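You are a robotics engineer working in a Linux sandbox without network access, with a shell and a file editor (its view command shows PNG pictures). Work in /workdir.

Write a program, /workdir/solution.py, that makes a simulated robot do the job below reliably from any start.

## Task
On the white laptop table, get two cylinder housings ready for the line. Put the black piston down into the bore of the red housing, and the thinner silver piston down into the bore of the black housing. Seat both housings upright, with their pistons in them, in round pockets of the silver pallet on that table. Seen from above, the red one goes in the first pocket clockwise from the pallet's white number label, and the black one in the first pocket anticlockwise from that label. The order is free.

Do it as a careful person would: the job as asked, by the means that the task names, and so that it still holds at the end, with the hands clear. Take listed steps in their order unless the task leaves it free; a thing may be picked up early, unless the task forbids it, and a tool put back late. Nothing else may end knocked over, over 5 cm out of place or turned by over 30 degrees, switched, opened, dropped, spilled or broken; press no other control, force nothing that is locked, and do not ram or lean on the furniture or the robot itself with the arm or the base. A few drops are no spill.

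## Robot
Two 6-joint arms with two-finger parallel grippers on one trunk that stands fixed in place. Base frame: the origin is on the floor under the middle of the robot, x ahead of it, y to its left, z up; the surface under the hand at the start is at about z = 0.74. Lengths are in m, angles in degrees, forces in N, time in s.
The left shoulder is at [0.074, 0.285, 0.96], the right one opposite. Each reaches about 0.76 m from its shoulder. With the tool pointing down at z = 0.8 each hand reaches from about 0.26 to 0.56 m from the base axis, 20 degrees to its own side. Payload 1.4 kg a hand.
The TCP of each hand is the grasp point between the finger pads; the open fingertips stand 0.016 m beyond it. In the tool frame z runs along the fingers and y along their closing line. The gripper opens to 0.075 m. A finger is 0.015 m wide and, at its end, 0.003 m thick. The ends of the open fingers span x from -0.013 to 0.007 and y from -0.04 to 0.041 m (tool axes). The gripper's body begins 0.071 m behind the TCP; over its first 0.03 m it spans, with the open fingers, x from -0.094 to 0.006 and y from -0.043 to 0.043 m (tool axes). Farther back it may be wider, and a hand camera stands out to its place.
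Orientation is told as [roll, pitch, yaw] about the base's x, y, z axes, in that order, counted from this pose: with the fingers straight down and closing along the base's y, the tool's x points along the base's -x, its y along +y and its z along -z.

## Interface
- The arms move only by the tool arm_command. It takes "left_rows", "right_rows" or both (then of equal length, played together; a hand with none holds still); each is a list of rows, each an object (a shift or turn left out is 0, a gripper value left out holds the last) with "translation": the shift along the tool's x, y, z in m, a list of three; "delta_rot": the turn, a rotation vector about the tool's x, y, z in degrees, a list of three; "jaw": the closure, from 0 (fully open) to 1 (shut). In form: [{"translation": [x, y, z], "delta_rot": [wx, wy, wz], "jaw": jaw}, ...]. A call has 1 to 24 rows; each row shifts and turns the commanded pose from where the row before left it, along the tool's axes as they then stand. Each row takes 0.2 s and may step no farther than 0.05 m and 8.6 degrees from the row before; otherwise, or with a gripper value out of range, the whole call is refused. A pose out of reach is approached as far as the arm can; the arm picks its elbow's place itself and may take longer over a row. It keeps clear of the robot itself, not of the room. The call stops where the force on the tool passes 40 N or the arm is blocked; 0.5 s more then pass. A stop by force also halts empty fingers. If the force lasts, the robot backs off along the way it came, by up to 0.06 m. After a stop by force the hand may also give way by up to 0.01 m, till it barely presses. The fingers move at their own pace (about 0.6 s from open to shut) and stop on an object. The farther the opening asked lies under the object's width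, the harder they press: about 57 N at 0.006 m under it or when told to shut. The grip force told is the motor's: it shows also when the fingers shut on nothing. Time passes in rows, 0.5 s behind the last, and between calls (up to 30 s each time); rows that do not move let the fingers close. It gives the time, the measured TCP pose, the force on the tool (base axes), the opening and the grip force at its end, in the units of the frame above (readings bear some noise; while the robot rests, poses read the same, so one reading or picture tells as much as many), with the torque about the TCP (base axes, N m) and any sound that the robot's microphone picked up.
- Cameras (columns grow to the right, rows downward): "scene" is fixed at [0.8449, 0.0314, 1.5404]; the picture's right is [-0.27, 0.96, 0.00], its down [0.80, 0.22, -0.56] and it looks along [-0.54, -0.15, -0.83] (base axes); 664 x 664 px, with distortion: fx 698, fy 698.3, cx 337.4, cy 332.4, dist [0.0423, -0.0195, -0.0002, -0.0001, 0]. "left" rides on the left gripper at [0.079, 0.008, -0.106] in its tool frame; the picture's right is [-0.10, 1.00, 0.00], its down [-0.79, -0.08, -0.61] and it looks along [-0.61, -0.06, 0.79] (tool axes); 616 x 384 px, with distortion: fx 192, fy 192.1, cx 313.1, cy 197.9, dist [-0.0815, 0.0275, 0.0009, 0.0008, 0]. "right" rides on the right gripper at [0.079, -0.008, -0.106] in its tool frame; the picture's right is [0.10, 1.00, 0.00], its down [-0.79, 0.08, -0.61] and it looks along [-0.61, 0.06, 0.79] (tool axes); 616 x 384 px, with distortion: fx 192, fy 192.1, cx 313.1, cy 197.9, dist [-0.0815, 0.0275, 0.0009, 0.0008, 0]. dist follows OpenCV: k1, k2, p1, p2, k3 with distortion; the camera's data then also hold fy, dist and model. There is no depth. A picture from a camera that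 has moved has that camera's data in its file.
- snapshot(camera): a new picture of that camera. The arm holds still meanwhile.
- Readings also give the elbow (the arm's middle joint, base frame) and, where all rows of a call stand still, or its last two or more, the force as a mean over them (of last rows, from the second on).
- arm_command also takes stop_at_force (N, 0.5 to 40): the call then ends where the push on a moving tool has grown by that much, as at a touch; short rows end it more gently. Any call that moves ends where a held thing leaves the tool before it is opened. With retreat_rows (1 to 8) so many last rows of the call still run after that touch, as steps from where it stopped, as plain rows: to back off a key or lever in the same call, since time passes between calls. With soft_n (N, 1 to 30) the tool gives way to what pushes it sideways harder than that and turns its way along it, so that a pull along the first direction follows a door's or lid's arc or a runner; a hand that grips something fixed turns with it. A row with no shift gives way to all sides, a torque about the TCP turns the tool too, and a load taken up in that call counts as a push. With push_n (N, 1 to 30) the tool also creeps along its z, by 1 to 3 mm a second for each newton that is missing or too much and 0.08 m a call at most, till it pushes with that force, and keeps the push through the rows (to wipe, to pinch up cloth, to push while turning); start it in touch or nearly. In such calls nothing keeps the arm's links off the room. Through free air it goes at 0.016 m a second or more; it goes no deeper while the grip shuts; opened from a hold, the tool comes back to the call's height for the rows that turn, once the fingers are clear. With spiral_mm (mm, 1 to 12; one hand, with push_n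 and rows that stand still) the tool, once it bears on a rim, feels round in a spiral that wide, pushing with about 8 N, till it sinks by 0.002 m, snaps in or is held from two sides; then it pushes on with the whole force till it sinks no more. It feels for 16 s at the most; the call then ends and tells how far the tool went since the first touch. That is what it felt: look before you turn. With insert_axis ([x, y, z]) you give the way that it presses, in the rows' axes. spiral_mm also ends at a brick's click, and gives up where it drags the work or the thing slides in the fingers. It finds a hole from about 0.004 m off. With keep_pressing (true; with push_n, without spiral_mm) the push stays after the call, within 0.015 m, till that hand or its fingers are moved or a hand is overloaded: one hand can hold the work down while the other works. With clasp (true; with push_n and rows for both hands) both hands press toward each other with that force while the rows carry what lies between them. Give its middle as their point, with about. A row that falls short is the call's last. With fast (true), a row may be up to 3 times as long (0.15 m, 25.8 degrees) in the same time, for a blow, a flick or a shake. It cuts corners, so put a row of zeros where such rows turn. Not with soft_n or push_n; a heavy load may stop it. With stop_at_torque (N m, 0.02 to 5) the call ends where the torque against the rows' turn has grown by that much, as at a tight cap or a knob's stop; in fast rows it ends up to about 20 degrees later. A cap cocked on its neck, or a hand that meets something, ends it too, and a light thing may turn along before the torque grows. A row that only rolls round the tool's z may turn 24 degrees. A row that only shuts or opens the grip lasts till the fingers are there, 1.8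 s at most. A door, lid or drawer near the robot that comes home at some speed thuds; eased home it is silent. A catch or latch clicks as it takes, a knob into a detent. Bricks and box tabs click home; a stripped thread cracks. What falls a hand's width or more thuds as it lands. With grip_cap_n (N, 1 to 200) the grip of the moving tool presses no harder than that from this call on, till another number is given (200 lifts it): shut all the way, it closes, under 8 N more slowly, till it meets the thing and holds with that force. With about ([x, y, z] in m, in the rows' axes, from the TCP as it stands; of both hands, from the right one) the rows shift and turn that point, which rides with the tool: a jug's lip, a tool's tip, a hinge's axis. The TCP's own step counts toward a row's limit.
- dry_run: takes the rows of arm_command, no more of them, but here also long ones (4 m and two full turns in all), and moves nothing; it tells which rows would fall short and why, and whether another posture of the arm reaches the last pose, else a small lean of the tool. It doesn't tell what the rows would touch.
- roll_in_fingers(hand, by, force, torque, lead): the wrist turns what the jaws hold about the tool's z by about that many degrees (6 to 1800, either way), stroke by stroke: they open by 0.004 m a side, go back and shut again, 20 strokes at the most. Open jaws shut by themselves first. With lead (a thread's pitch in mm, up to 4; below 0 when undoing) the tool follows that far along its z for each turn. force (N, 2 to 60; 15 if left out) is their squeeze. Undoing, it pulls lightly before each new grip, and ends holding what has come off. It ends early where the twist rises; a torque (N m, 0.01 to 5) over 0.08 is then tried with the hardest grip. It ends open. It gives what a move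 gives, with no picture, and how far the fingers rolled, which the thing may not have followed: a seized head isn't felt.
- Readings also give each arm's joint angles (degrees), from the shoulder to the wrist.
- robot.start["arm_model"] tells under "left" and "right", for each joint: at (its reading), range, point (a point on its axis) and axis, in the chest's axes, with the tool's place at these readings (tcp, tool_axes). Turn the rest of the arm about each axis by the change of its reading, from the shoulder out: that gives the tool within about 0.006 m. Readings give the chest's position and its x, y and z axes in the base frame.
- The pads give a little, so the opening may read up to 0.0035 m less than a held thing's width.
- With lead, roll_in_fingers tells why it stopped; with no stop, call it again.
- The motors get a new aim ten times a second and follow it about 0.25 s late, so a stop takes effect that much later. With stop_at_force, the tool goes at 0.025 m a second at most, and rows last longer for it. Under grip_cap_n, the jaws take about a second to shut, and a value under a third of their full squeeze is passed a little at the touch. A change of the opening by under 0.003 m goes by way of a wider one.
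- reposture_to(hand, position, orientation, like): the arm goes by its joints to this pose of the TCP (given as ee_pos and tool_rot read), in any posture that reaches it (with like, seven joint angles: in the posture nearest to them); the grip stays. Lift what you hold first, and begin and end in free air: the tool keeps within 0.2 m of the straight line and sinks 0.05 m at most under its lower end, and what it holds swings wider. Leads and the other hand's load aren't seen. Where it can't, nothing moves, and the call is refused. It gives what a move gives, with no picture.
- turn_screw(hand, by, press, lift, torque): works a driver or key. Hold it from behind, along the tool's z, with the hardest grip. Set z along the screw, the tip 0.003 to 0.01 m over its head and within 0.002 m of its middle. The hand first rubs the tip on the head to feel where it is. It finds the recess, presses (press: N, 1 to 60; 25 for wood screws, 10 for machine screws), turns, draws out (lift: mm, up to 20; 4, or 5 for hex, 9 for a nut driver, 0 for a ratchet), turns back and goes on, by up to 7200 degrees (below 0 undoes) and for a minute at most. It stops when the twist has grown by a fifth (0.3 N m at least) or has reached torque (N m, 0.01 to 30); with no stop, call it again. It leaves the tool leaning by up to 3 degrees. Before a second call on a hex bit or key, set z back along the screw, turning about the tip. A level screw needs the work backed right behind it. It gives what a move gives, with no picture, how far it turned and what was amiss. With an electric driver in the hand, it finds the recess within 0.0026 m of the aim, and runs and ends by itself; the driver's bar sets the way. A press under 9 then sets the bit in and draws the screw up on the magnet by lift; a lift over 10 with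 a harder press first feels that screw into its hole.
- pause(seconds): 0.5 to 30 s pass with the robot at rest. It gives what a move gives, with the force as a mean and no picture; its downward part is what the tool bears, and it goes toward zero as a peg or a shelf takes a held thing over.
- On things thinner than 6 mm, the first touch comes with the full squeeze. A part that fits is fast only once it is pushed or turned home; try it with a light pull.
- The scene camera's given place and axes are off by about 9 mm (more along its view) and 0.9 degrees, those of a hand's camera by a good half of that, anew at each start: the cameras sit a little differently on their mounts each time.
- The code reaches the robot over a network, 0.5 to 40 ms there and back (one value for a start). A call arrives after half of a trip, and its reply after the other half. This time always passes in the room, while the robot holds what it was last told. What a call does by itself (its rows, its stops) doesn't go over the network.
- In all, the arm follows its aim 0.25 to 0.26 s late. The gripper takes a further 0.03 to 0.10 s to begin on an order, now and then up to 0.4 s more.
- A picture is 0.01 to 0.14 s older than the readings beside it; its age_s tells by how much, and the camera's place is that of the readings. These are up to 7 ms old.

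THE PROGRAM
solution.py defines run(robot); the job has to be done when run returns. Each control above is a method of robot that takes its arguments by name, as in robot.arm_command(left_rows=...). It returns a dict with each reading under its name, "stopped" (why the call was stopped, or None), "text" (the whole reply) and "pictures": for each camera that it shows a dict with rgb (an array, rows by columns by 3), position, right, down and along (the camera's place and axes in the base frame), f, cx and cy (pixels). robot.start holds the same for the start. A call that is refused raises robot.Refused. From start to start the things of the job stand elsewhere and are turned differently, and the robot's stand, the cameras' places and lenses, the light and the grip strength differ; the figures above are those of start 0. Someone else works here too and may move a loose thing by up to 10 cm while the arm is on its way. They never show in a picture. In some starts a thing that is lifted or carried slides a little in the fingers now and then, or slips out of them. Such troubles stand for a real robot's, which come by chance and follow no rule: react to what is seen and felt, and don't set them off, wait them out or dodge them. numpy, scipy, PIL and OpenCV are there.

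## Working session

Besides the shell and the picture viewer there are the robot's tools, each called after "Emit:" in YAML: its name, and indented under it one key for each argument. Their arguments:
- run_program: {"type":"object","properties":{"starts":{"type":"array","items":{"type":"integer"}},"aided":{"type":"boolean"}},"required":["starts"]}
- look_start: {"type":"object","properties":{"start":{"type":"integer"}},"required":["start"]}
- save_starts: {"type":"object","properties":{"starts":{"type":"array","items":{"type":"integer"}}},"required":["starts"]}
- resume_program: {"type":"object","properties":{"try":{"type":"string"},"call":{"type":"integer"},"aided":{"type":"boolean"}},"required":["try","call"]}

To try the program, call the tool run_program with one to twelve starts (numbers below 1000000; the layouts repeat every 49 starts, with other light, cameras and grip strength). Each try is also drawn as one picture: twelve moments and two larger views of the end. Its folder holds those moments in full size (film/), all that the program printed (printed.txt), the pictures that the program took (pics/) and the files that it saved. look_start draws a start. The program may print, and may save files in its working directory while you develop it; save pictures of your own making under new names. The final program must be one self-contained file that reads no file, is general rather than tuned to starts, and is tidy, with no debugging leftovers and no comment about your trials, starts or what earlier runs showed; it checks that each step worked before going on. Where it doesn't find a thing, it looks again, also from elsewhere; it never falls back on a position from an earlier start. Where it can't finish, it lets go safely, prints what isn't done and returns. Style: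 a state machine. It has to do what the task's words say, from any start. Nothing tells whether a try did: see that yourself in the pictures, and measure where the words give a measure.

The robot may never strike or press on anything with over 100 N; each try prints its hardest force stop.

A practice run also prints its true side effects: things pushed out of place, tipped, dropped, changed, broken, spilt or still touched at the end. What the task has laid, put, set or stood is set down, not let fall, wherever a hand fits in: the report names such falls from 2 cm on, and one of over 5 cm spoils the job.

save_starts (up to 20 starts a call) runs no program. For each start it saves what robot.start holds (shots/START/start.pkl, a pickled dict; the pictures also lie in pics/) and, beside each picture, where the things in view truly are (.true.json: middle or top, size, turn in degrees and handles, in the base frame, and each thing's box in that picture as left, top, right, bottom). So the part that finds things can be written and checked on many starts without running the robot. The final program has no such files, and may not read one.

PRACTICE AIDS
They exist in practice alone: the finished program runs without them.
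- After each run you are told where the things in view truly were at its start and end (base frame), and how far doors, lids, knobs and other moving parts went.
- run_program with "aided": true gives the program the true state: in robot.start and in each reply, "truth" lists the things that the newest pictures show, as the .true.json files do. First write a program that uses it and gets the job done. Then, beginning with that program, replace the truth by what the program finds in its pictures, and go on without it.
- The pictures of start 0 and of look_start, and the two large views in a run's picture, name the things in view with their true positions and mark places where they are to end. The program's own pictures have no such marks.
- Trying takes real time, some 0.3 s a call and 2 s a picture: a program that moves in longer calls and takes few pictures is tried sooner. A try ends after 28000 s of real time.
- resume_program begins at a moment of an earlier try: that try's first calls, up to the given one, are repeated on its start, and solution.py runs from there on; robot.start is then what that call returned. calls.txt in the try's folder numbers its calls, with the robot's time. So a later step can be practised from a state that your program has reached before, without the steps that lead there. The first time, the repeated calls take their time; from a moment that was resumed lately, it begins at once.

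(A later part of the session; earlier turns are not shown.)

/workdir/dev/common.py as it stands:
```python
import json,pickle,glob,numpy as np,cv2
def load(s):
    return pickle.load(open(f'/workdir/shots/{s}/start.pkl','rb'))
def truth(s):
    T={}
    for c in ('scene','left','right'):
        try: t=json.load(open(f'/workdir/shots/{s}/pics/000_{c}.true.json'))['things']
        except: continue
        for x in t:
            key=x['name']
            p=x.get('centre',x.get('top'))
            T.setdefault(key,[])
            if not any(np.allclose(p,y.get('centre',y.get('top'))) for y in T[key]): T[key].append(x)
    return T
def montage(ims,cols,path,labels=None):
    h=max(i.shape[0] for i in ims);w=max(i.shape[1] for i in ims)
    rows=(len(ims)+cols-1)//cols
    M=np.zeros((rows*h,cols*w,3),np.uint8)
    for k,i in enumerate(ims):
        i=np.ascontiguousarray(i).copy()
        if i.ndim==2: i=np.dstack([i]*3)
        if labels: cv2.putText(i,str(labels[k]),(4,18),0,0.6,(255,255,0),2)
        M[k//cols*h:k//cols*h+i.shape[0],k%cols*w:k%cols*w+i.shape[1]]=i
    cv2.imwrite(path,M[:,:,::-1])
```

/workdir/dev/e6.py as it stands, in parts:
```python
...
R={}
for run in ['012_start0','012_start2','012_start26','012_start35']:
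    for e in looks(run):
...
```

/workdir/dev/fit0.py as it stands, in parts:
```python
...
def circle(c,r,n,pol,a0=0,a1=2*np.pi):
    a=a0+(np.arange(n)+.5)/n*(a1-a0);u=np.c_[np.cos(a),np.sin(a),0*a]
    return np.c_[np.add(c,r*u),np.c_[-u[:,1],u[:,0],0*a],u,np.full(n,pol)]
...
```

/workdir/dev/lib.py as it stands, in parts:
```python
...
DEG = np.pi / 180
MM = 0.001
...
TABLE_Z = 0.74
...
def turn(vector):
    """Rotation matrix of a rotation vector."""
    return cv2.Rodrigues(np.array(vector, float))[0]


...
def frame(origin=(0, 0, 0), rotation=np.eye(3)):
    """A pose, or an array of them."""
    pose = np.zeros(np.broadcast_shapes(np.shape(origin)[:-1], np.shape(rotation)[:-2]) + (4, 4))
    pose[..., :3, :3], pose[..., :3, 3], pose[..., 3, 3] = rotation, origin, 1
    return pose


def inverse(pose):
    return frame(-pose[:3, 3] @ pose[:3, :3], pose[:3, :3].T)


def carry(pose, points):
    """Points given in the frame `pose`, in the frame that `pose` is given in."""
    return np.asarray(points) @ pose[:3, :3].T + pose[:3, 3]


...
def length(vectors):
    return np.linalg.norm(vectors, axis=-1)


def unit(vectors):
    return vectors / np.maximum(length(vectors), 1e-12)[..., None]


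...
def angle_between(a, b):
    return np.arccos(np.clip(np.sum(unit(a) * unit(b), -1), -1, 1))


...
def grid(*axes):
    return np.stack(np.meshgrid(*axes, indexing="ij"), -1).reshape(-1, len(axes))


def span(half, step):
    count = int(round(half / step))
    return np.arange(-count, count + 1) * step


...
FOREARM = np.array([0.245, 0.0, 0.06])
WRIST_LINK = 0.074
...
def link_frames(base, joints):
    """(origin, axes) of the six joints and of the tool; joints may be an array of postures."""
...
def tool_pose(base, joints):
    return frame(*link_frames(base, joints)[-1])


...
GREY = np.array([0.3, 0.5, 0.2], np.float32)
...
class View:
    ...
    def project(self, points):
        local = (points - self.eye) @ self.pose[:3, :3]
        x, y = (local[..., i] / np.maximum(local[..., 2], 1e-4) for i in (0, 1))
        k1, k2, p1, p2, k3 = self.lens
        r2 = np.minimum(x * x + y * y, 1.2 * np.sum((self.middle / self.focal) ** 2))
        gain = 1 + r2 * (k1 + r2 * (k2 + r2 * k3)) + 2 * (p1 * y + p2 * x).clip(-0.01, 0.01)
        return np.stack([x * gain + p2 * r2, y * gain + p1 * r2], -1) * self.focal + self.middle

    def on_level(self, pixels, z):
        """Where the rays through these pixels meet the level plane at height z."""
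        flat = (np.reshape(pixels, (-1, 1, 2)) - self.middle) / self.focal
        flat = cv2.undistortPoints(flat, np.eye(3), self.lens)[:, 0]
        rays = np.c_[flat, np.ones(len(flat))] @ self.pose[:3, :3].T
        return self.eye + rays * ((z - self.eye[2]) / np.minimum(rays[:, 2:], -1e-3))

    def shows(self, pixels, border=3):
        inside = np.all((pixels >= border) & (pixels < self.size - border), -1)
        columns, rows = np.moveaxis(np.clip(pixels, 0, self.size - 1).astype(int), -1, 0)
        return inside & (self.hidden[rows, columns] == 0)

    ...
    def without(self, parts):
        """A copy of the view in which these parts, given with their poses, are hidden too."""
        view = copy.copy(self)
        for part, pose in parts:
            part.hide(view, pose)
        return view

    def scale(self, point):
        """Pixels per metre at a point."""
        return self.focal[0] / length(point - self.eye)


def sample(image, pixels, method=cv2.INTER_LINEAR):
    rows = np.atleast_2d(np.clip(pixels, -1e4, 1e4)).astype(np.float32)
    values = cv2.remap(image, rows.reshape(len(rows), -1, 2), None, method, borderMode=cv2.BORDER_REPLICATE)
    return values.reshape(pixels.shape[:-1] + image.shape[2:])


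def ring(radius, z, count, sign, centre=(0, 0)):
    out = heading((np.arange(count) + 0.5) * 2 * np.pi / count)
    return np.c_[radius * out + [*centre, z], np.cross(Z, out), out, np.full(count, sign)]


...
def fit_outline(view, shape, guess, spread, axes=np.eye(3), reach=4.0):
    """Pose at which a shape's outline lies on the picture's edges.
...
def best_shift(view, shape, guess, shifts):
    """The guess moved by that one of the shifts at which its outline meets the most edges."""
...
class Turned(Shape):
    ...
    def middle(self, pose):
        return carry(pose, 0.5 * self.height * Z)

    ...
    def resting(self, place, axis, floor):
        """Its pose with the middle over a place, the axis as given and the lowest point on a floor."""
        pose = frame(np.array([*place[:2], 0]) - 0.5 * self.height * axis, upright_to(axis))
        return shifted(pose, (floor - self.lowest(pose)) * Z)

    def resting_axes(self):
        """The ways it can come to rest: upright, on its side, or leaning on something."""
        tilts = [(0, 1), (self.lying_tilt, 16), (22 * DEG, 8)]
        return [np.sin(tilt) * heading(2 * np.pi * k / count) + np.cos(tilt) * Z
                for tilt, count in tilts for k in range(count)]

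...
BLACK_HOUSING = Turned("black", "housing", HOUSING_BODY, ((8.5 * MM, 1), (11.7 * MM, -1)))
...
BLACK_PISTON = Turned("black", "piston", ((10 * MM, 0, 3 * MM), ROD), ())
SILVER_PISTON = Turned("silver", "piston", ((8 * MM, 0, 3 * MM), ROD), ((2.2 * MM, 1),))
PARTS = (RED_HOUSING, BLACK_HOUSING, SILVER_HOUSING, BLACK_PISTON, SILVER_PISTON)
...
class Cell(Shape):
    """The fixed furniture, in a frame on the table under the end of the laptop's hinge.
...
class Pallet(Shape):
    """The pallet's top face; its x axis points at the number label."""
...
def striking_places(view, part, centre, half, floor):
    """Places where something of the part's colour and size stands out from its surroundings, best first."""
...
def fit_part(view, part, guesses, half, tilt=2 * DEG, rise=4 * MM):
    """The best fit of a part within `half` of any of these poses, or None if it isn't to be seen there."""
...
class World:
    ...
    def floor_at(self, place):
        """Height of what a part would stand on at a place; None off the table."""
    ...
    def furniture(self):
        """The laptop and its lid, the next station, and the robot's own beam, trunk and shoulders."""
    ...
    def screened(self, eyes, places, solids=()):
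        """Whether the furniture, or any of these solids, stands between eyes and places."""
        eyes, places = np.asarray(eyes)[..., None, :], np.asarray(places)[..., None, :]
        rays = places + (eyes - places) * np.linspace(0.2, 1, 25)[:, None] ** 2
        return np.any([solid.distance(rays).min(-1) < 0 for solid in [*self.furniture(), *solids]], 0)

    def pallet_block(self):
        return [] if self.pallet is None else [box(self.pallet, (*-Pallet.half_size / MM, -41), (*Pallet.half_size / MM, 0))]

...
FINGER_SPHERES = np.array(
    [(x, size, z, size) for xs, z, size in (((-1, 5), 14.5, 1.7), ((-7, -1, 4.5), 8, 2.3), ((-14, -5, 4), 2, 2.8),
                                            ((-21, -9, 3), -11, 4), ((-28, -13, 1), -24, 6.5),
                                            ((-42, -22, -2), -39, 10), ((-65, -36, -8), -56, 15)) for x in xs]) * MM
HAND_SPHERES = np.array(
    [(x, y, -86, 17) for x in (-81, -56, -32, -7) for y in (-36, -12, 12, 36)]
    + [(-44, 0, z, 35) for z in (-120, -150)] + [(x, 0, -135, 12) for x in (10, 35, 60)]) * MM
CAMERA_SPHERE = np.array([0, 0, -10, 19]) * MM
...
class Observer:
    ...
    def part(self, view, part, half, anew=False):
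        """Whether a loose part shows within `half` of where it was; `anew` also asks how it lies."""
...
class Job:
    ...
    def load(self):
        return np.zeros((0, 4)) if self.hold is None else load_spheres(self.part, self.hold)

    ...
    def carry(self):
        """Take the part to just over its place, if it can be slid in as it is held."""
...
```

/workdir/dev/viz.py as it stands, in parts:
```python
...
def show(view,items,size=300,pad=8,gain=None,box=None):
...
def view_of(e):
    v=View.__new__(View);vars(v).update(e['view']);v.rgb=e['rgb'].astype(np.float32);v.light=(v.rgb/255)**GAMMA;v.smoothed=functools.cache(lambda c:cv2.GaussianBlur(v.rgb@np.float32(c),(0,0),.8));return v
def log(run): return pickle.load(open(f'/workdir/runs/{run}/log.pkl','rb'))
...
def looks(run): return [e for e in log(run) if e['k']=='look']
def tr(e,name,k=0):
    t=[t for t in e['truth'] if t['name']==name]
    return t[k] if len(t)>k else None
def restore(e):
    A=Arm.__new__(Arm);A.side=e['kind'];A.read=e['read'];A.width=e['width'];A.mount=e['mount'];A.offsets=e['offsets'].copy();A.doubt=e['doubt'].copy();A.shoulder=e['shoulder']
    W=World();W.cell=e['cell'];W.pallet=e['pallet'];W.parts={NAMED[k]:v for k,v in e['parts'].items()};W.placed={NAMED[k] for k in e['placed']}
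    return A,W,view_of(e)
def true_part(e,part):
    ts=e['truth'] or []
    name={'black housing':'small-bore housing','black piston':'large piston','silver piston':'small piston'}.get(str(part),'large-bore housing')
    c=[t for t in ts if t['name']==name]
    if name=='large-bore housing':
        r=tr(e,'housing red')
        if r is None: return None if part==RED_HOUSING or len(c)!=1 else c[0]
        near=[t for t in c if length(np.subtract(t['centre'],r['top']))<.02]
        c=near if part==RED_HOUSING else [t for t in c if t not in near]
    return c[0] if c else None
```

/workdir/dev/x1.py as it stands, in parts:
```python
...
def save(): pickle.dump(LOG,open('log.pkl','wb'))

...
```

View /tmp/a.png

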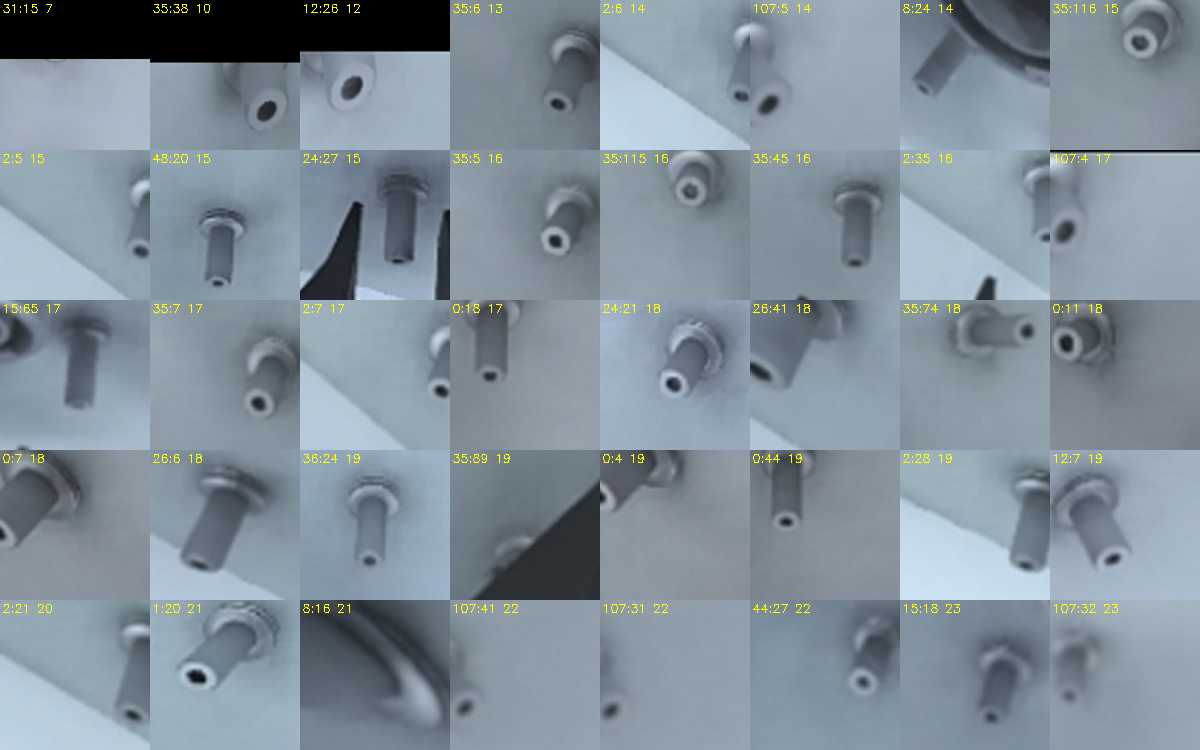

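```bash
cd /workdir/dev; cat > ds.py <<'E'
"""dataset: every logged hand look with the true places of parts, mapped into the program's world frame"""
from viz import *
import glob,sys
def build():
    D=[]
    for run in [r.split('/')[-2] for r in sorted(glob.glob('/workdir/runs/*/log.pkl'))]:
        if int(run[:3])<12: continue
        L=[e for e in looks(run) if e.get('cell') is not None and e.get('truth')]
        if not L: continue
        last={};M=None
        for e in L:
            if run=='017_start8' and e['n']>51: continue
            t=tr(e,'carrier pallet')
            if M is None and t and e['pallet'] is not None: M=e['pallet']@inverse(frame([*t['centre'][:2],.781],turn(t['yaw']*DEG*Z)))
            if M is None: continue
            now={}
            for p in PARTS:
                t=true_part(e,p)
                if t: last[str(p)]=now[str(p)]=(carry(M,t['centre']),t['tilt'])
            D.append(dict(run=run,n=e['n'],now=now,last=dict(last),e=e))
    pickle.dump(D,open('/tmp/ds.pkl','wb'));print(len(D))
def dataset(): return pickle.load(open('/tmp/ds.pkl','rb'))
if __name__=='__main__': build()
E
python ds.py; cat > sp1.py <<'E'
from ds import *
D=dataset();P=SILVER_PISTON;R=[]
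for d in D:
    e=d['e']
    if e['kind']=='scene' or 'silver piston' not in d['now']: continue
    c,tilt=d['now']['silver piston'];v=view_of(e)
    if c[2]>.756 or tilt>3 or not v.shows(v.project(c),12) or length(c-v.eye)>.4: continue
    W=restore(e)[1]
    if W.screened(v.eye,c): continue
    steps=span(.014,max(.014/16,1/v.scale(c)))
    g,_=best_shift(v,P,P.resting(c,Z,TABLE_Z),grid(steps,steps,[0]))
    f=fit_outline(v,P,g,[5*MM,5*MM,4*MM]+[2*DEG]*3,reach=2.5)
    R.append((length(c-v.eye),angle_between(v.eye-c,Z)/DEG,f.support,f.evidence,f.seen,length((f.pose[:3,3]-c)[:2])/MM,d['run'],d['n'],f.pose))
R.sort(key=lambda r:r[0]);pickle.dump(R,open('/tmp/sp1.pkl','wb'))
A=np.array([r[:6] for r in R])
for lo,hi in ((0,.15),(.15,.2),(.2,.25),(.25,.3),(.3,.4)):
    a=A[(A[:,0]>=lo)&(A[:,0]<hi)&(A[:,4]>.8)]
    print(lo,hi,len(a),'sup',np.percentile(a[:,2],[0,5,10,25,50,90]).round(2),'ev',np.percentile(a[:,3],[0,5,10,25,50,90]).round())
ims=[];by={(d['run'],d['n']):d for d in D}
for r in sorted([r for r in R if r[0]<.27 and r[4]>.8],key=lambda r:r[2])[:16]:
    im=show(view_of(by[r[6],r[7]]['e']),[(P,r[8])],size=150,pad=5,gain=2).copy();cv2.putText(im,f"{r[6][9:]}:{r[7]} {r[0]*100:.0f} {r[2]:.2f}",(2,12),0,.4,(255,255,0),1);ims.append(im)
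from PIL import Image
Image.fromarray(np.vstack([np.hstack(ims[i:i+8]) for i in range(0,len(ims),8)])).save('/tmp/a.png')
E
python sp1.py
```

```text
1078
0 0.15 49 sup [0.32 0.37 0.4  0.44 0.51 0.57] ev [11. 15. 18. 20. 25. 31.]
0.15 0.2 115 sup [0.2  0.37 0.41 0.5  0.54 0.58] ev [-0. 14. 18. 25. 30. 35.]
0.2 0.25 50 sup [0.08 0.09 0.33 0.45 0.5  0.58] ev [-10.  -9.  12.  21.  26.  34.]
0.25 0.3 44 sup [0.09 0.14 0.23 0.51 0.56 0.59] ev [-10.  -5.   2.  27.  33.  36.]
0.3 0.4 56 sup [0.11 0.15 0.41 0.54 0.58 0.62] ev [-8. -4. 20. 31. 34. 39.]
```

View /tmp/a.png

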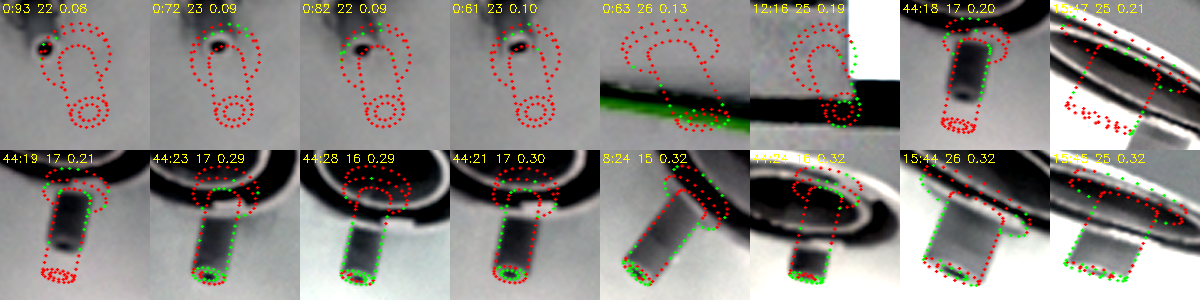

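```bash
cd /workdir/dev; cat > sp2.py <<'E'
"""collect false finds of each part"""
from ds import *
import lib
D=[d for d in dataset() if d['e']['kind']!='scene' and d['e']['hold'] is None];k=int(sys.argv[1]);out=[]
rng=np.random.default_rng(0);idx=rng.permutation(len(D))[:150][k::2]
for i in idx:
    d=D[i];e=d['e'];v=view_of(e);W=restore(e)[1];centre=v.on_level(v.middle+[0,-40],TABLE_Z)[0]
    if length(centre-v.eye)>.4: continue
    for P in (SILVER_PISTON,BLACK_PISTON,BLACK_HOUSING):
      true=[d['last'][str(P)][0]] if str(P) in d['last'] else []
      for floor in (TABLE_Z,Pallet.top_z,TABLE_Z+Cell.laptop_height):
        ok=lambda p:W.floor_at(p)==floor and all(length((p-t)[:2])>.035 for t in true)
        places=list(itertools.islice(filter(ok,striking_places(v,P,centre,.14,floor)),40))
        if not places: continue
        axes=P.resting_axes()
        for kind,f in (('up',fit_part(v,P,[P.resting(p,Z,floor) for p in places],.016)),('other',fit_part(v,P,[P.resting(p,a,floor) for p in places[:3] for a in axes[1:]],.012,8*DEG))):
            if f and ok(P.middle(f.pose)): out.append(dict(run=d['run'],n=d['n'],part=str(P),floor=floor,kind=kind,pose=f.pose,sup=f.support,ev=f.evidence))
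pickle.dump(out,open(f'/tmp/false{k}.pkl','wb'))
E
export OMP_NUM_THREADS=1; time (python sp2.py 0 & python sp2.py 1; wait); python - <<'E'
import pickle,collections,numpy as np
F=pickle.load(open('/tmp/false0.pkl','rb'))+pickle.load(open('/tmp/false1.pkl','rb'))
G=collections.defaultdict(list)
for f in F: G[f['part'],f['kind'],round(f['floor'],3)].append(f['sup'])
for k in sorted(G): print(k,len(G[k]),np.percentile(G[k],[50,90,100]).round(2))
E
```

```text
Still running in the background as job /tmp/bash_jobs.1000/bf0febfdcea9 (pid 6097).
```

```bash
cat /tmp/bash_jobs.1000/bf0febfdcea9/stdout /tmp/bash_jobs.1000/bf0febfdcea9/stderr; cd /workdir/dev; cp /tmp/false?.pkl .; cat > sp3.py <<'E'
"""true fits of each part in hand views"""
from ds import *
D=dataset();out=[]
for d in D:
    e=d['e']
    if e['kind']=='scene' or d['run']=='012_start0': continue
    v=view_of(e);W=restore(e)[1]
    for P in PARTS:
        if str(P) not in d['now'] or (e['part']==str(P) and e['hold'] is not None): continue
        c,tilt=d['now'][str(P)]
        if c[2]>.757 or tilt>3 or not v.shows(v.project(c),12) or length(c-v.eye)>.4 or W.screened(v.eye,c,W.pallet_block()): continue
        clear=v.without((o,at) for o,at in W.parts.items() if o!=P and length(at[:3,3]-v.eye)<length(c-v.eye))
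        steps=span(.014,max(.014/16,1/v.scale(c)))
        g,_=best_shift(clear,P,P.resting(c,Z,TABLE_Z),grid(steps,steps,[0]))
        f=fit_outline(clear,P,g,[5*MM,5*MM,4*MM]+[2*DEG]*3,reach=2.5)
        if f.seen>.5: out.append(dict(run=d['run'],n=d['n'],part=str(P),floor=TABLE_Z,kind='true',pose=f.pose,sup=f.support,ev=f.evidence,seen=f.seen,hidden=np.packbits(clear.hidden),dist=length(c-v.eye)))
pickle.dump(out,open('/tmp/true.pkl','wb'));print(len(out))
E
python sp3.py
```

```text
('black housing', 'other', 0.74) 17 [0.46 0.51 0.67]
('black housing', 'other', 0.764) 9 [0.46 0.5  0.52]
('black housing', 'other', 0.781) 1 [0.42 0.42 0.42]
('black housing', 'up', 0.74) 1 [0.4 0.4 0.4]
('black piston', 'other', 0.74) 19 [0.45 0.5  0.62]
('black piston', 'other', 0.764) 3 [0.44 0.44 0.44]
('black piston', 'other', 0.781) 5 [0.46 0.49 0.49]
('black piston', 'up', 0.74) 5 [0.41 0.46 0.48]
('silver piston', 'other', 0.74) 102 [0.39 0.46 0.6 ]
('silver piston', 'other', 0.764) 24 [0.33 0.43 0.48]
('silver piston', 'other', 0.781) 79 [0.38 0.48 0.68]
('silver piston', 'up', 0.74) 55 [0.34 0.4  0.46]
('silver piston', 'up', 0.764) 8 [0.35 0.39 0.43]
('silver piston', 'up', 0.781) 40 [0.34 0.41 0.43]

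real	9m48.465s
user	17m52.561s
sys	0m19.191s
965
```

```bash
cd /workdir/dev; cat > sp4.py <<'E'
from ds import *
by={(d['run'],d['n']):d for d in dataset()}
T=pickle.load(open('/tmp/true.pkl','rb'));F=pickle.load(open('false0.pkl','rb'))+pickle.load(open('false1.pkl','rb'))
def layers(view,part,pose,margin=3*MM):
    """coverage of each face, per pixel; and the window"""
    eye=carry(inverse(pose),view.eye);faces=[]
    circ=lambda r,z:ring(r,z,20,0)[:,:3]
    for i,(r,foot,top) in sorted(enumerate(part.cylinders),reverse=eye[2]<part.cylinders[0][2]):
        faces.append((1+2*i,np.vstack([circ(r,foot),circ(r,top)])))
        if eye[2]>top or eye[2]<foot: faces.append((2+2*i,circ(r,top if eye[2]>top else foot)))
    if eye[2]>part.height and part.rings: faces.append((5,circ(part.rings[0][0],part.height)))
    px=[view.project(carry(pose,f)) for _,f in faces];allp=np.vstack(px);m=max(2.5,margin*view.scale(pose[:3,3]))
    lo=np.floor(allp.min(0)-m-1);size=(np.ceil(allp.max(0)+m+1)-lo).astype(int)
    lab=np.zeros(size[::-1]*4,np.uint8)
    for (k,_),p in zip(faces,px): cv2.fillConvexPoly(lab,cv2.convexHull(np.round(((p-lo+.5)*4-.5)*16).astype(np.int32)),k,cv2.LINE_8,4)
    B=np.array([cv2.GaussianBlur(cv2.resize(np.float32(lab==k),tuple(size),interpolation=cv2.INTER_AREA),(0,0),.7) for k in range(6)])
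    pix=lo+np.stack(np.meshgrid(np.arange(size[0]),np.arange(size[1])),-1)
    near=cv2.distanceTransform(np.uint8(B[0]>.5),cv2.DIST_L2,3)<=m
    w=near&view.shows(pix,1)
    return B[:,w].T,sample(view.rgb,pix)[w],pix[w]
def getview(f):
    v=view_of(by[f['run'],f['n']]['e'])
    if 'hidden' in f: v.hidden=np.unpackbits(f['hidden']).reshape(v.hidden.shape)
    return v
if __name__=='__main__':
  for name in ('silver piston','black piston','black housing'):
    P=NAMED[name];M=[]
    for f in T:
        if f['part']!=name or f['sup']<.4 or f['dist']>.25: continue
        B,rgb,pix=layers(getview(f),P,f['pose']);g=np.log(rgb@GREY+10)
        A=np.c_[B,pix-pix.mean(0)];c=np.linalg.lstsq(np.r_[A,np.c_[-.3*np.ones(5),.3*np.eye(5),np.zeros((5,2))]],np.r_[g,np.zeros(5)],rcond=None)[0]
        M.append(np.r_[c[1:6]-c[0],np.std(g-A@c),1-np.var(g-A@c)/np.var(g)])
    print(name,len(M));print(np.percentile(M,[2,10,50,90,98],0))
E
python sp4.py
```

```text
silver piston 177
[[-0.6  -0.21 -0.52 -0.34 -1.1   0.06  0.51]
 [-0.45 -0.12 -0.43 -0.18 -0.9   0.07  0.63]
 [-0.29 -0.   -0.3   0.05 -0.66  0.09  0.77]
 [-0.03  0.09 -0.2   0.32 -0.43  0.12  0.86]
 [ 0.04  0.13 -0.1   0.43 -0.29  0.13  0.9 ]]
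black piston 113
[[-2.18 -1.7  -2.22 -1.95 -0.    0.19  0.85]
 [-2.07 -1.63 -2.18 -1.89 -0.    0.21  0.89]
 [-1.61 -1.5  -2.02 -1.62  0.    0.22  0.92]
 [-0.9  -1.29 -1.74 -0.9   0.    0.26  0.94]
 [-0.34 -1.17 -1.59 -0.43  0.    0.28  0.95]]
black housing 68
[[-1.87 -2.   -0.   -0.   -2.66  0.27  0.64]
 [-1.62 -1.96 -0.   -0.   -2.59  0.29  0.69]
 [-1.08 -1.85 -0.    0.   -2.41  0.37  0.79]
 [-0.81 -1.64  0.    0.   -2.15  0.43  0.85]
 [-0.54 -1.55  0.    0.   -1.8   0.49  0.87]]
```

```bash
cd /workdir/dev; cat > sp5.py <<'E'
from sp4 import *
SH={'silver piston':[0,-.29,0,-.3,.05,-.7],'black piston':[0,-1,-.9,-1,-1,-1],'black housing':[0,-1,-1,0,0,-1],'red housing':[0,1,1,1,1,1]}
def feats(f):
    P=NAMED[f['part']];B,rgb,pix=layers(getview(f),P,f['pose']);g=np.log(rgb@GREY+10)
    if P.colour=='red': g=np.log((rgb[:,0]+10)/(rgb[:,1]+10))
    if P.colour=='black': g=np.minimum(g,np.median(g[B[:,0]>.9])+.1) if (B[:,0]>.9).any() else g
    t=B@SH[f['part']];A=np.c_[np.ones(len(g)),pix-pix.mean(0)] if P.shiny else np.ones((len(g),1))
    r=lambda x:x-A@np.linalg.lstsq(A,x,rcond=None)[0]
    g2,t2=r(g),r(t);ncc=g2@t2/length(g2)/length(t2);gain=g2@t2/(t2@t2)
    c=np.linalg.lstsq(np.r_[np.c_[B,A[:,1:]],np.c_[-np.ones(5),np.eye(5),np.zeros((5,A.shape[1]-1))]],np.r_[g,np.zeros(5)],rcond=None)[0];res=g-np.c_[B,A[:,1:]]@c
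    chroma=np.log(rgb+10);chroma=(chroma-chroma.mean(1,keepdims=True)).std(0).max()
    return [f['sup'],ncc,gain,1-res.var()/g2.var(),res.std(),chroma]
out={}
for name in ('silver piston','black piston','black housing','red housing'):
    print(name,'sup ncc gain R2 res chroma')
    for lab,S in (('true',[f for f in T if f['part']==name and f['sup']>.25]),('false up',[f for f in F if f['part']==name and f['kind']=='up']),('false other',[f for f in F if f['part']==name and f['kind']=='other'])):
        if not S: continue
        M=np.array([feats(f) for f in S]);out[name,lab]=(S,M)
        print(' ',lab,len(S));print(np.percentile(M,[1,5,25,50] if lab=='true' else [50,90,97,100],0))
pickle.dump(out,open('/tmp/sp5.pkl','wb'))
E
python sp5.py
```

```text
silver piston sup ncc gain R2 res chroma
  true 271
[[0.36 0.46 0.45 0.31 0.05 0.01]
 [0.4  0.61 0.66 0.5  0.06 0.01]
 [0.5  0.76 0.9  0.67 0.08 0.01]
 [0.54 0.83 1.07 0.73 0.09 0.01]]
  false up 103
[[0.34 0.2  0.45 0.17 0.26 0.02]
 [0.41 0.51 1.09 0.38 0.4  0.04]
 [0.43 0.59 1.38 0.53 0.48 0.1 ]
 [0.46 0.66 4.45 0.68 0.61 0.16]]
  false other 205
[[0.38 0.11 0.31 0.3  0.27 0.02]
 [0.46 0.54 1.48 0.52 0.45 0.12]
 [0.51 0.62 1.79 0.67 0.54 0.17]
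 [0.68 0.75 2.21 0.73 0.65 0.44]]
black piston sup ncc gain R2 res chroma
  true 239
[[0.31 0.35 0.55 0.4  0.21 0.02]
 [0.56 0.85 1.39 0.75 0.22 0.02]
 [0.68 0.92 1.77 0.87 0.24 0.03]
 [0.71 0.93 1.89 0.9  0.26 0.04]]
  false up 5
[[0.41 0.38 0.4  0.55 0.29 0.03]
 [0.46 0.73 1.47 0.75 0.4  0.11]
 [0.48 0.75 1.5  0.76 0.4  0.15]
 [0.48 0.76 1.51 0.76 0.4  0.16]]
  false other 27
[[0.45 0.52 0.52 0.44 0.3  0.02]
 [0.49 0.7  0.89 0.57 0.53 0.03]
 [0.56 0.76 1.44 0.67 0.56 0.06]
 [0.62 0.87 1.45 0.8  0.56 0.09]]
black housing sup ncc gain R2 res chroma
  true 86
[[0.43 0.56 1.51 0.6  0.27 0.02]
 [0.53 0.66 1.59 0.65 0.29 0.02]
 [0.61 0.76 1.72 0.7  0.34 0.03]
 [0.67 0.81 1.8  0.76 0.38 0.03]]
  false up 1
[[0.4  0.75 1.33 0.61 0.39 0.02]
 [0.4  0.75 1.33 0.61 0.39 0.02]
 [0.4  0.75 1.33 0.61 0.39 0.02]
 [0.4  0.75 1.33 0.61 0.39 0.02]]
  false other 27
[[0.46 0.35 0.35 0.16 0.3  0.03]
 [0.51 0.7  0.97 0.49 0.39 0.12]
 [0.55 0.78 1.27 0.63 0.43 0.13]
 [0.67 0.85 1.5  0.79 0.49 0.15]]
red housing sup ncc gain R2 res chroma
  true 117
[[0.39 0.78 0.81 0.73 0.12 0.24]
 [0.46 0.8  1.08 0.79 0.14 0.29]
 [0.63 0.85 1.22 0.83 0.18 0.31]
 [0.69 0.88 1.32 0.85 0.2  0.34]]
```

```bash
cd /workdir/dev; cat > sp6.py <<'E'
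from sp4 import *
from PIL import Image
out=pickle.load(open('/tmp/sp5.pkl','rb'));ims=[];ims2=[]
for (name,lab),(S,M) in out.items():
    sup,ncc,gain,R2,res,chroma=M.T
    ok=(sup>.33)&(ncc>.55)&(res<.2) if name=='silver piston' else (ncc>.68)&(gain>1) if name=='black piston' else (ncc>.6)&(gain>1.1) if name=='black housing' else ncc>.6
    print(name,lab,ok.sum(),len(ok))
    for i in np.flatnonzero(ok if lab!='true' else ~ok):
        f=S[i];im=show(getview(f),[(NAMED[name],f['pose'])],size=150,pad=6).copy()
        cv2.putText(im,f"{name[0]}{name.split()[1][0]} s{sup[i]:.2f} n{ncc[i]:.2f}",(2,12),0,.45,(255,255,0),1);cv2.putText(im,f"g{gain[i]:.1f} r{res[i]:.2f}",(2,145),0,.45,(255,255,0),1);(ims2 if lab=='true' else ims).append(im)
for l in (ims,ims2):
    while len(l)%8: l.append(0*l[0])
ims=ims[:24]+ims2[:24]
Image.fromarray(np.vstack([np.hstack(ims[i:i+8]) for i in range(0,len(ims),8)])).save('/tmp/a.png')
E
python sp6.py
```

```text
silver piston true 266 271
silver piston false up 4 103
silver piston false other 8 205
black piston true 233 239
black piston false up 2 5
black piston false other 2 27
black housing true 83 86
black housing false up 1 1
black housing false other 2 27
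red housing true 116 117
```

View /tmp/a.png

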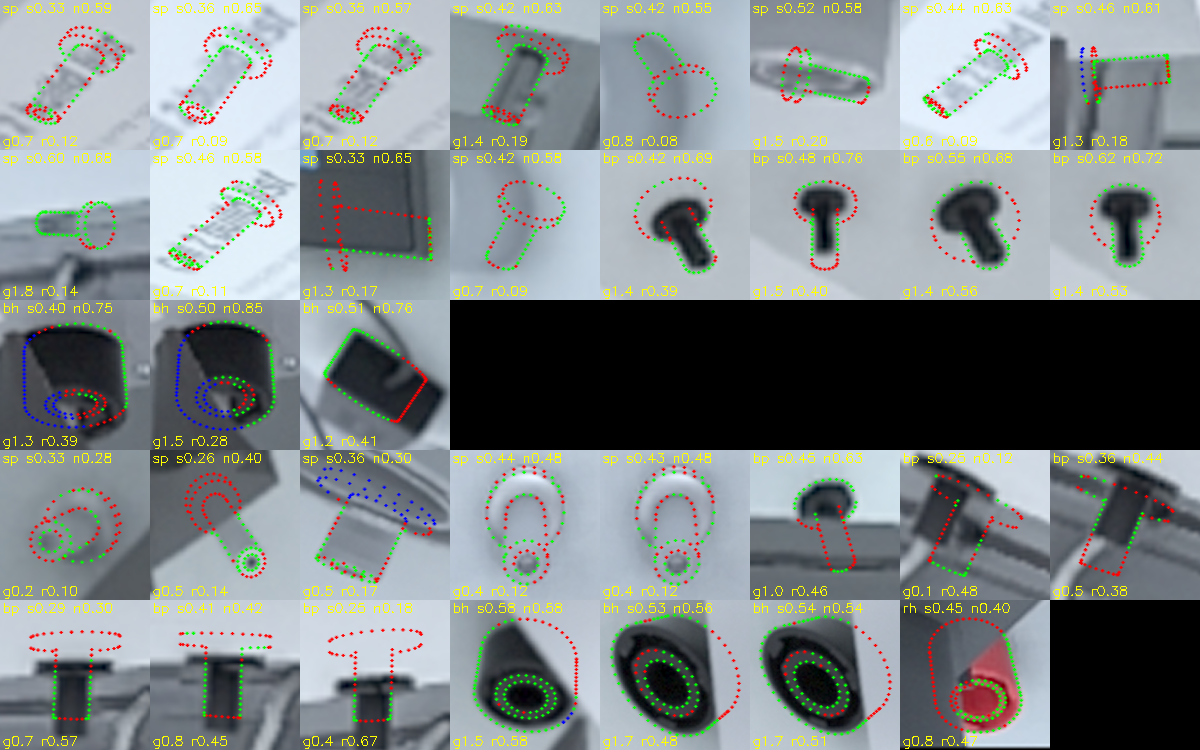

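```bash
cd /workdir/dev; cat > u4.py <<'E'
from viz import *
from PIL import Image
import sys
E=pickle.load(open('/workdir/runs/015_start12/out.pkl','rb'));ims=[]
S=520
for e in [E[int(k)] for k in sys.argv[1:]]:
    v=view_of(e);links=link_frames(e['base'],e['joints']);T=frame(*links[-1])
    c=carry(T,[-.02,0,-.09]);cpx=v.project(c);h=v.scale(c)*.16;z=S/(2*h)
    im=cv2.warpAffine(e['rgb'],np.float32([[z,0,-(cpx[0]-h)*z],[0,z,-(cpx[1]-h)*z]]),(S,S),flags=cv2.INTER_CUBIC)
    im=(255*(im/255)**.55).astype(np.uint8).copy()
    fingers = [(FINGER_SPHERES + [0, e['width'] / 2, 0, 0]) * [1, side, 1, 1] for side in (-1, 1)]
    camera = np.r_[carry(e['mount'], CAMERA_SPHERE[:3]), CAMERA_SPHERE[3]]
    forearm = [(x, 0, FOREARM[2], 0.04) for x in np.linspace(0, FOREARM[0], 5)]
    wrist = [(0, 0, 0, 0.042)] + [(WRIST_LINK, 0, z, 0.036) for z in (0, 0.03, 0.058)]
    mask=np.zeros((S,S),np.uint8)
    for (o,ax),sp in ((links[-1],np.vstack([*fingers,HAND_SPHERES,camera])),(links[2],np.array(forearm)),(links[3],np.array(wrist))):
        for s in sp:
            p=o+ax@s[:3];u=(v.project(p)-cpx+h)*z;cv2.circle(mask,tuple(u.astype(int)),int(s[3]*v.focal[0]/((p-v.eye)@v.pose[:3,2])*z),255,-1)
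    cs,_=cv2.findContours(mask,cv2.RETR_LIST,cv2.CHAIN_APPROX_NONE);cv2.drawContours(im,cs,-1,(255,255,0),1)
    print(unit(v.eye-T[:3,3])@T[:3,:3],length(v.eye-T[:3,3]),e['joints']/DEG)
    ims.append(im)
while len(ims)%2: ims.append(0*ims[0])
Image.fromarray(np.vstack([np.hstack(ims[i:i+2]) for i in range(0,len(ims),2)])).save('/tmp/a.png')
E
python u4.py 0 1 2 3
```

```text
[-0.03 -0.99 -0.12] 0.7687790583172913 [  29.31   18.4   131.75  -20.12   -3.34 -100.06]
[-0.02  0.99 -0.12] 0.7664120070753341 [ 17.38  23.72 120.99  -6.22 -32.    68.96]
[-0.99  0.   -0.1 ] 0.7874138637644139 [ 21.04  20.72 120.51  -4.95 -30.26 -17.66]
[ 0.97  0.12 -0.2 ] 0.7496298161270349 [ 14.16  45.65  88.5   67.27 -64.71  96.05]
```

View /tmp/a.png

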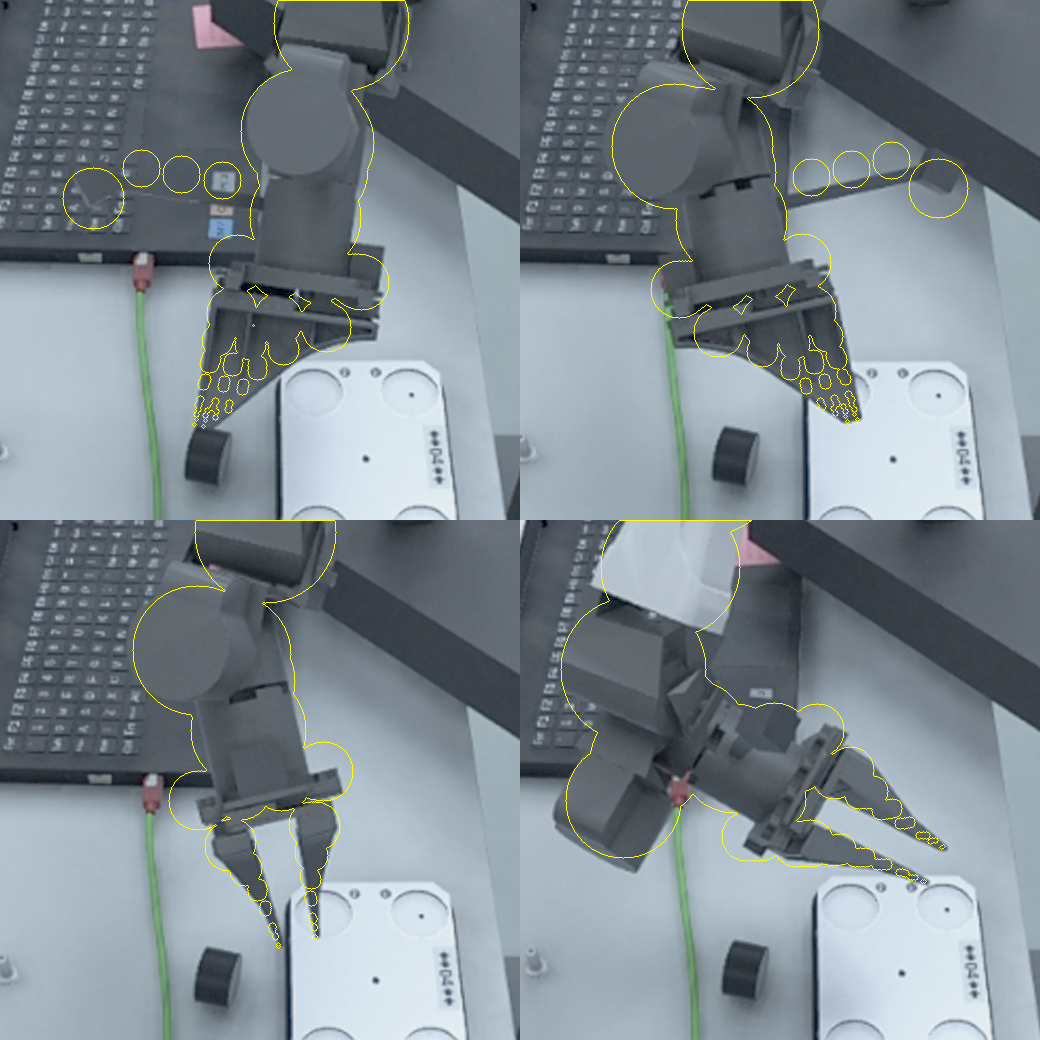

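```bash
cd /workdir/dev; cat > u5.py <<'E'
from viz import *
from PIL import Image
E=pickle.load(open('/workdir/runs/015_start12/out.pkl','rb'));ims=[]
def rect(e,axis,at,lo,hi):
    v=view_of(e);T=tool_pose(e['base'],e['joints']);k=2.6
    a,z=np.meshgrid(np.arange(lo,hi,1/k),np.arange(-250,30,1/k))
    P=np.stack([a,at+0*a,z] if axis==0 else [at+0*a,a,z],-1)*MM
    im=sample(v.rgb,v.project(carry(T,P)),cv2.INTER_CUBIC).clip(0,255);im=(255*(im/200).clip(0,1)**.7).astype(np.uint8).copy()
    for g in range(-240,121,20):
        c=(255,255,0) if g==0 else (0,200,255)
        if lo<g<hi: 
            x=int((g-lo)*k);im[::6,x]=c;cv2.putText(im,str(g),(x-12,10),0,.33,(255,255,0),1)
        if g<30: y=int((g+250)*k);im[y,::6]=c;cv2.putText(im,str(g),(0,y),0,.33,(255,255,0),1)
    return im
Image.fromarray(np.hstack([rect(E[1],0,0,-125,115),rect(E[2],1,-44,-75,100)])).save('/tmp/a.png')
print(E[1]['mount'][:3,3])
E
python u5.py
```

```text
[ 0.08 -0.   -0.1 ]
```

View /tmp/a.png

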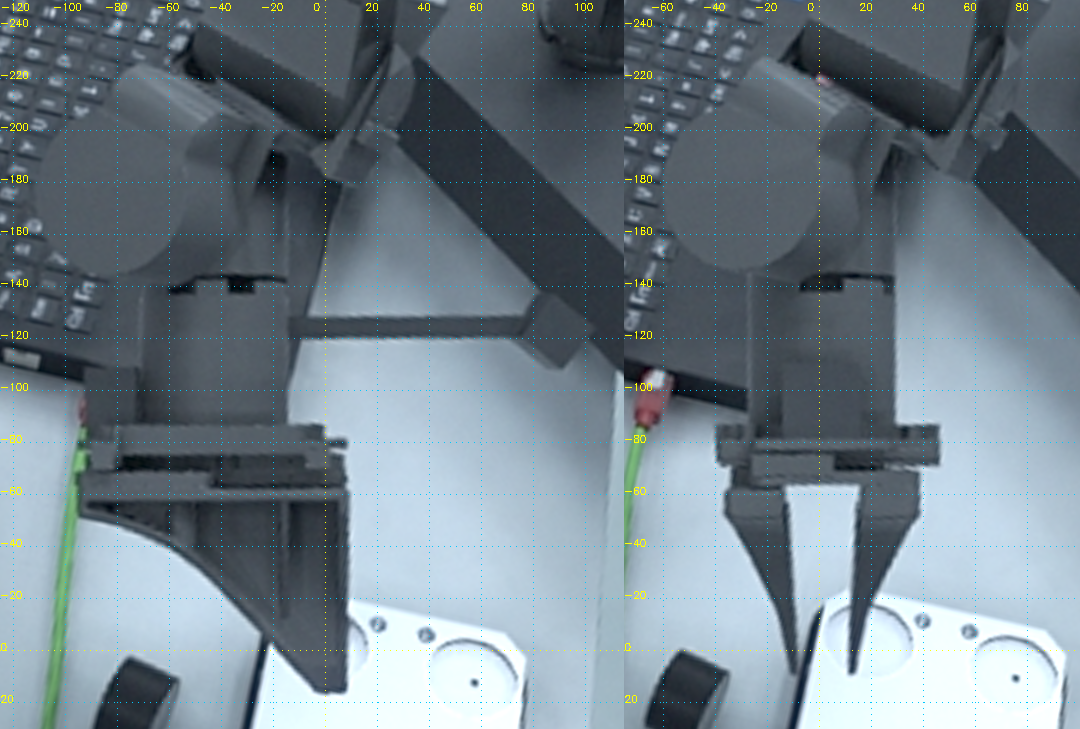

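```bash
cd /workdir/dev; python - <<'E'
from common import *
for s in (5,8):
    T=truth(s)
    for k in ('laptop lid','laptop','network plug','network lead','network plug tab','charging lead'):
        if k in T: print(s,{a:b for a,b in T[k][0].items() if a not in('box',)})
E
cat lidm.py | head -30; grep -n "def room" -A6 *.py | head -20
```

```text
5 {'name': 'laptop lid', 'centre': [0.394, -0.588, 0.869], 'handles': [[0.441, -0.639, 0.967]], 'moves': 'turns', 'axis': [0.73, 0.68, 0.0], 'pivot': [0.344, -0.535, 0.769], 'now': 125.2, 'shut_open': [0.0, 135.0]}
5 {'name': 'laptop', 'centre': [0.263, -0.448, 0.752], 'size': [0.37, 0.262, 0.024], 'yaw': -137.0, 'tilt': 0, 'foot_top_z': [0.74, 0.764]}
5 {'name': 'network plug', 'centre': [0.379, -0.285, 0.754], 'size': [0.046, 0.014, 0.012], 'yaw': -137.0, 'tilt': 0, 'foot_top_z': [0.748, 0.76]}
5 {'name': 'network lead', 'centre': [0.549, -0.12, 0.746], 'corners': [[0.398, -0.268, 0.754], [0.739, -0.03, 0.75], [0.739, -0.03, 0.75], [0.398, -0.268, 0.754]], 'top_z': 0.754}
5 {'name': 'network plug tab', 'centre': [0.379, -0.285, 0.765], 'handles': [[0.381, -0.283, 0.768]], 'moves': 'turns', 'axis': [-0.68, 0.73, 0.0], 'pivot': [0.372, -0.292, 0.761], 'now': -0.0, 'shut_open': [0.0, 18.0]}
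8 {'name': 'laptop lid', 'centre': [0.358, -0.553, 0.869], 'handles': [[0.406, -0.604, 0.968]], 'moves': 'turns', 'axis': [0.73, 0.68, 0.0], 'pivot': [0.309, -0.5, 0.769], 'now': 125.1, 'shut_open': [0.0, 135.0]}
8 {'name': 'laptop', 'centre': [0.228, -0.413, 0.752], 'size': [0.37, 0.262, 0.024], 'yaw': -137.0, 'tilt': 0, 'foot_top_z': [0.74, 0.764]}
8 {'name': 'network plug', 'centre': [0.344, -0.25, 0.754], 'size': [0.046, 0.014, 0.012], 'yaw': -137.0, 'tilt': 0, 'foot_top_z': [0.748, 0.76]}
8 {'name': 'network lead', 'centre': [0.514, -0.081, 0.745], 'corners': [[0.363, -0.233, 0.754], [0.703, 0.005, 0.75], [0.703, 0.005, 0.75], [0.363, -0.233, 0.754]], 'top_z': 0.754}
8 {'name': 'network plug tab', 'centre': [0.344, -0.25, 0.765], 'handles': [[0.346, -0.248, 0.768]], 'moves': 'turns', 'axis': [-0.68, 0.73, 0.0], 'pivot': [0.337, -0.257, 0.761], 'now': -0.0, 'shut_open': [0.0, 18.0]}
from viz import *
import sys
for run in sys.argv[1:]:
    last=None
    for e in looks(run):
        t=tr(e,'laptop lid')
        if t:
            if last and t['now']!=last[0]: print(run,'lid',last,'->',t['now'],e['n'],e['state'],e['part'],e['t'])
            last=(t['now'],e['n'],e['state'],e['t'])
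r2.py:2:def room(T):
r2.py-3-    lid=T['laptop lid'][0];a=np.array(lid['axis']);a[2]=0;a=unit(a)
r2.py-4-    yaw=(T['laptop'][0]['yaw']+180)*DEG if 'laptop' in T else np.arctan2(a[1],a[0])
r2.py-5-    R=turn(yaw*Z);return frame(np.r_[lid['pivot'][:2],0]+.185*R[:,0],R)
r2.py-6-if __name__=='__main__':
r2.py-7-  acc=[];th={}
r2.py-8-  for s in range(60):
```

```bash
cd /workdir/dev; cat > l2.py <<'E'
from ds import *
from PIL import Image
D=dataset();C=[]
for d in D:
    e=d['e']
    if e['kind']=='scene' or e['state']=='calibrate': continue
    v=view_of(e);cell=e['cell'];eye=carry(inverse(cell),v.eye)
    pts=carry(cell,np.array([[0,0,29],[0,-60,115],[0,-120,200],[0,60,10]])*MM)
    if v.shows(v.project(pts),10).all() and (((pts-v.eye)@v.pose[:3,2])>.05).all(): C.append((d,eye))
print(len(C))
C.sort(key=lambda c:length(c[1]-[.1,-.06,.13]));ims=[];seen=set()
for d,eye in C:
    if d['run'] in seen: continue
    seen.add(d['run']);e=d['e'];v=view_of(e);W=restore(e)[1];im=cv2.resize((255*(v.rgb/255)**.6).astype(np.uint8),None,fx=2,fy=2,interpolation=cv2.INTER_CUBIC)
    for s in W.furniture()[:2]:
        c=grid([-1,1],[-1,1],[-1,1])
        for a in c:
            for b in c:
                if np.abs(a-b).sum()==2 and (a<=b).all():
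                    P=carry(s.pose,np.linspace(a,b,60)*s.half);ok=(P-v.eye)@v.pose[:3,2]>.03
                    for u in v.project(P[ok])*2+.5: cv2.circle(im,tuple(u.astype(int)),0,(255,255,0),-1)
    c=v.project(carry(e['cell'],[0,-.04,.07]))*2;c=c.clip(200,np.array(im.shape[1::-1])-200).astype(int)
    print(d['run'],d['n'],eye/MM);ims.append(im[c[1]-200:c[1]+200,c[0]-200:c[0]+200])
    if len(ims)==6: break
Image.fromarray(np.vstack([np.hstack(ims[i:i+3]) for i in range(0,len(ims),3)])).save('/tmp/a.png')
E
python l2.py
```

```text
14
014_start0 19 [-20.21 116.51  81.87]
017_start31 27 [ 57.61 182.86  79.68]
012_start35 128 [-22.26 173.03 119.37]
017_start8 4 [ 74.93 237.76 149.48]
017_start15 80 [266.84 371.63 186.49]
017_start48 77 [279.7  376.4  186.75]
```

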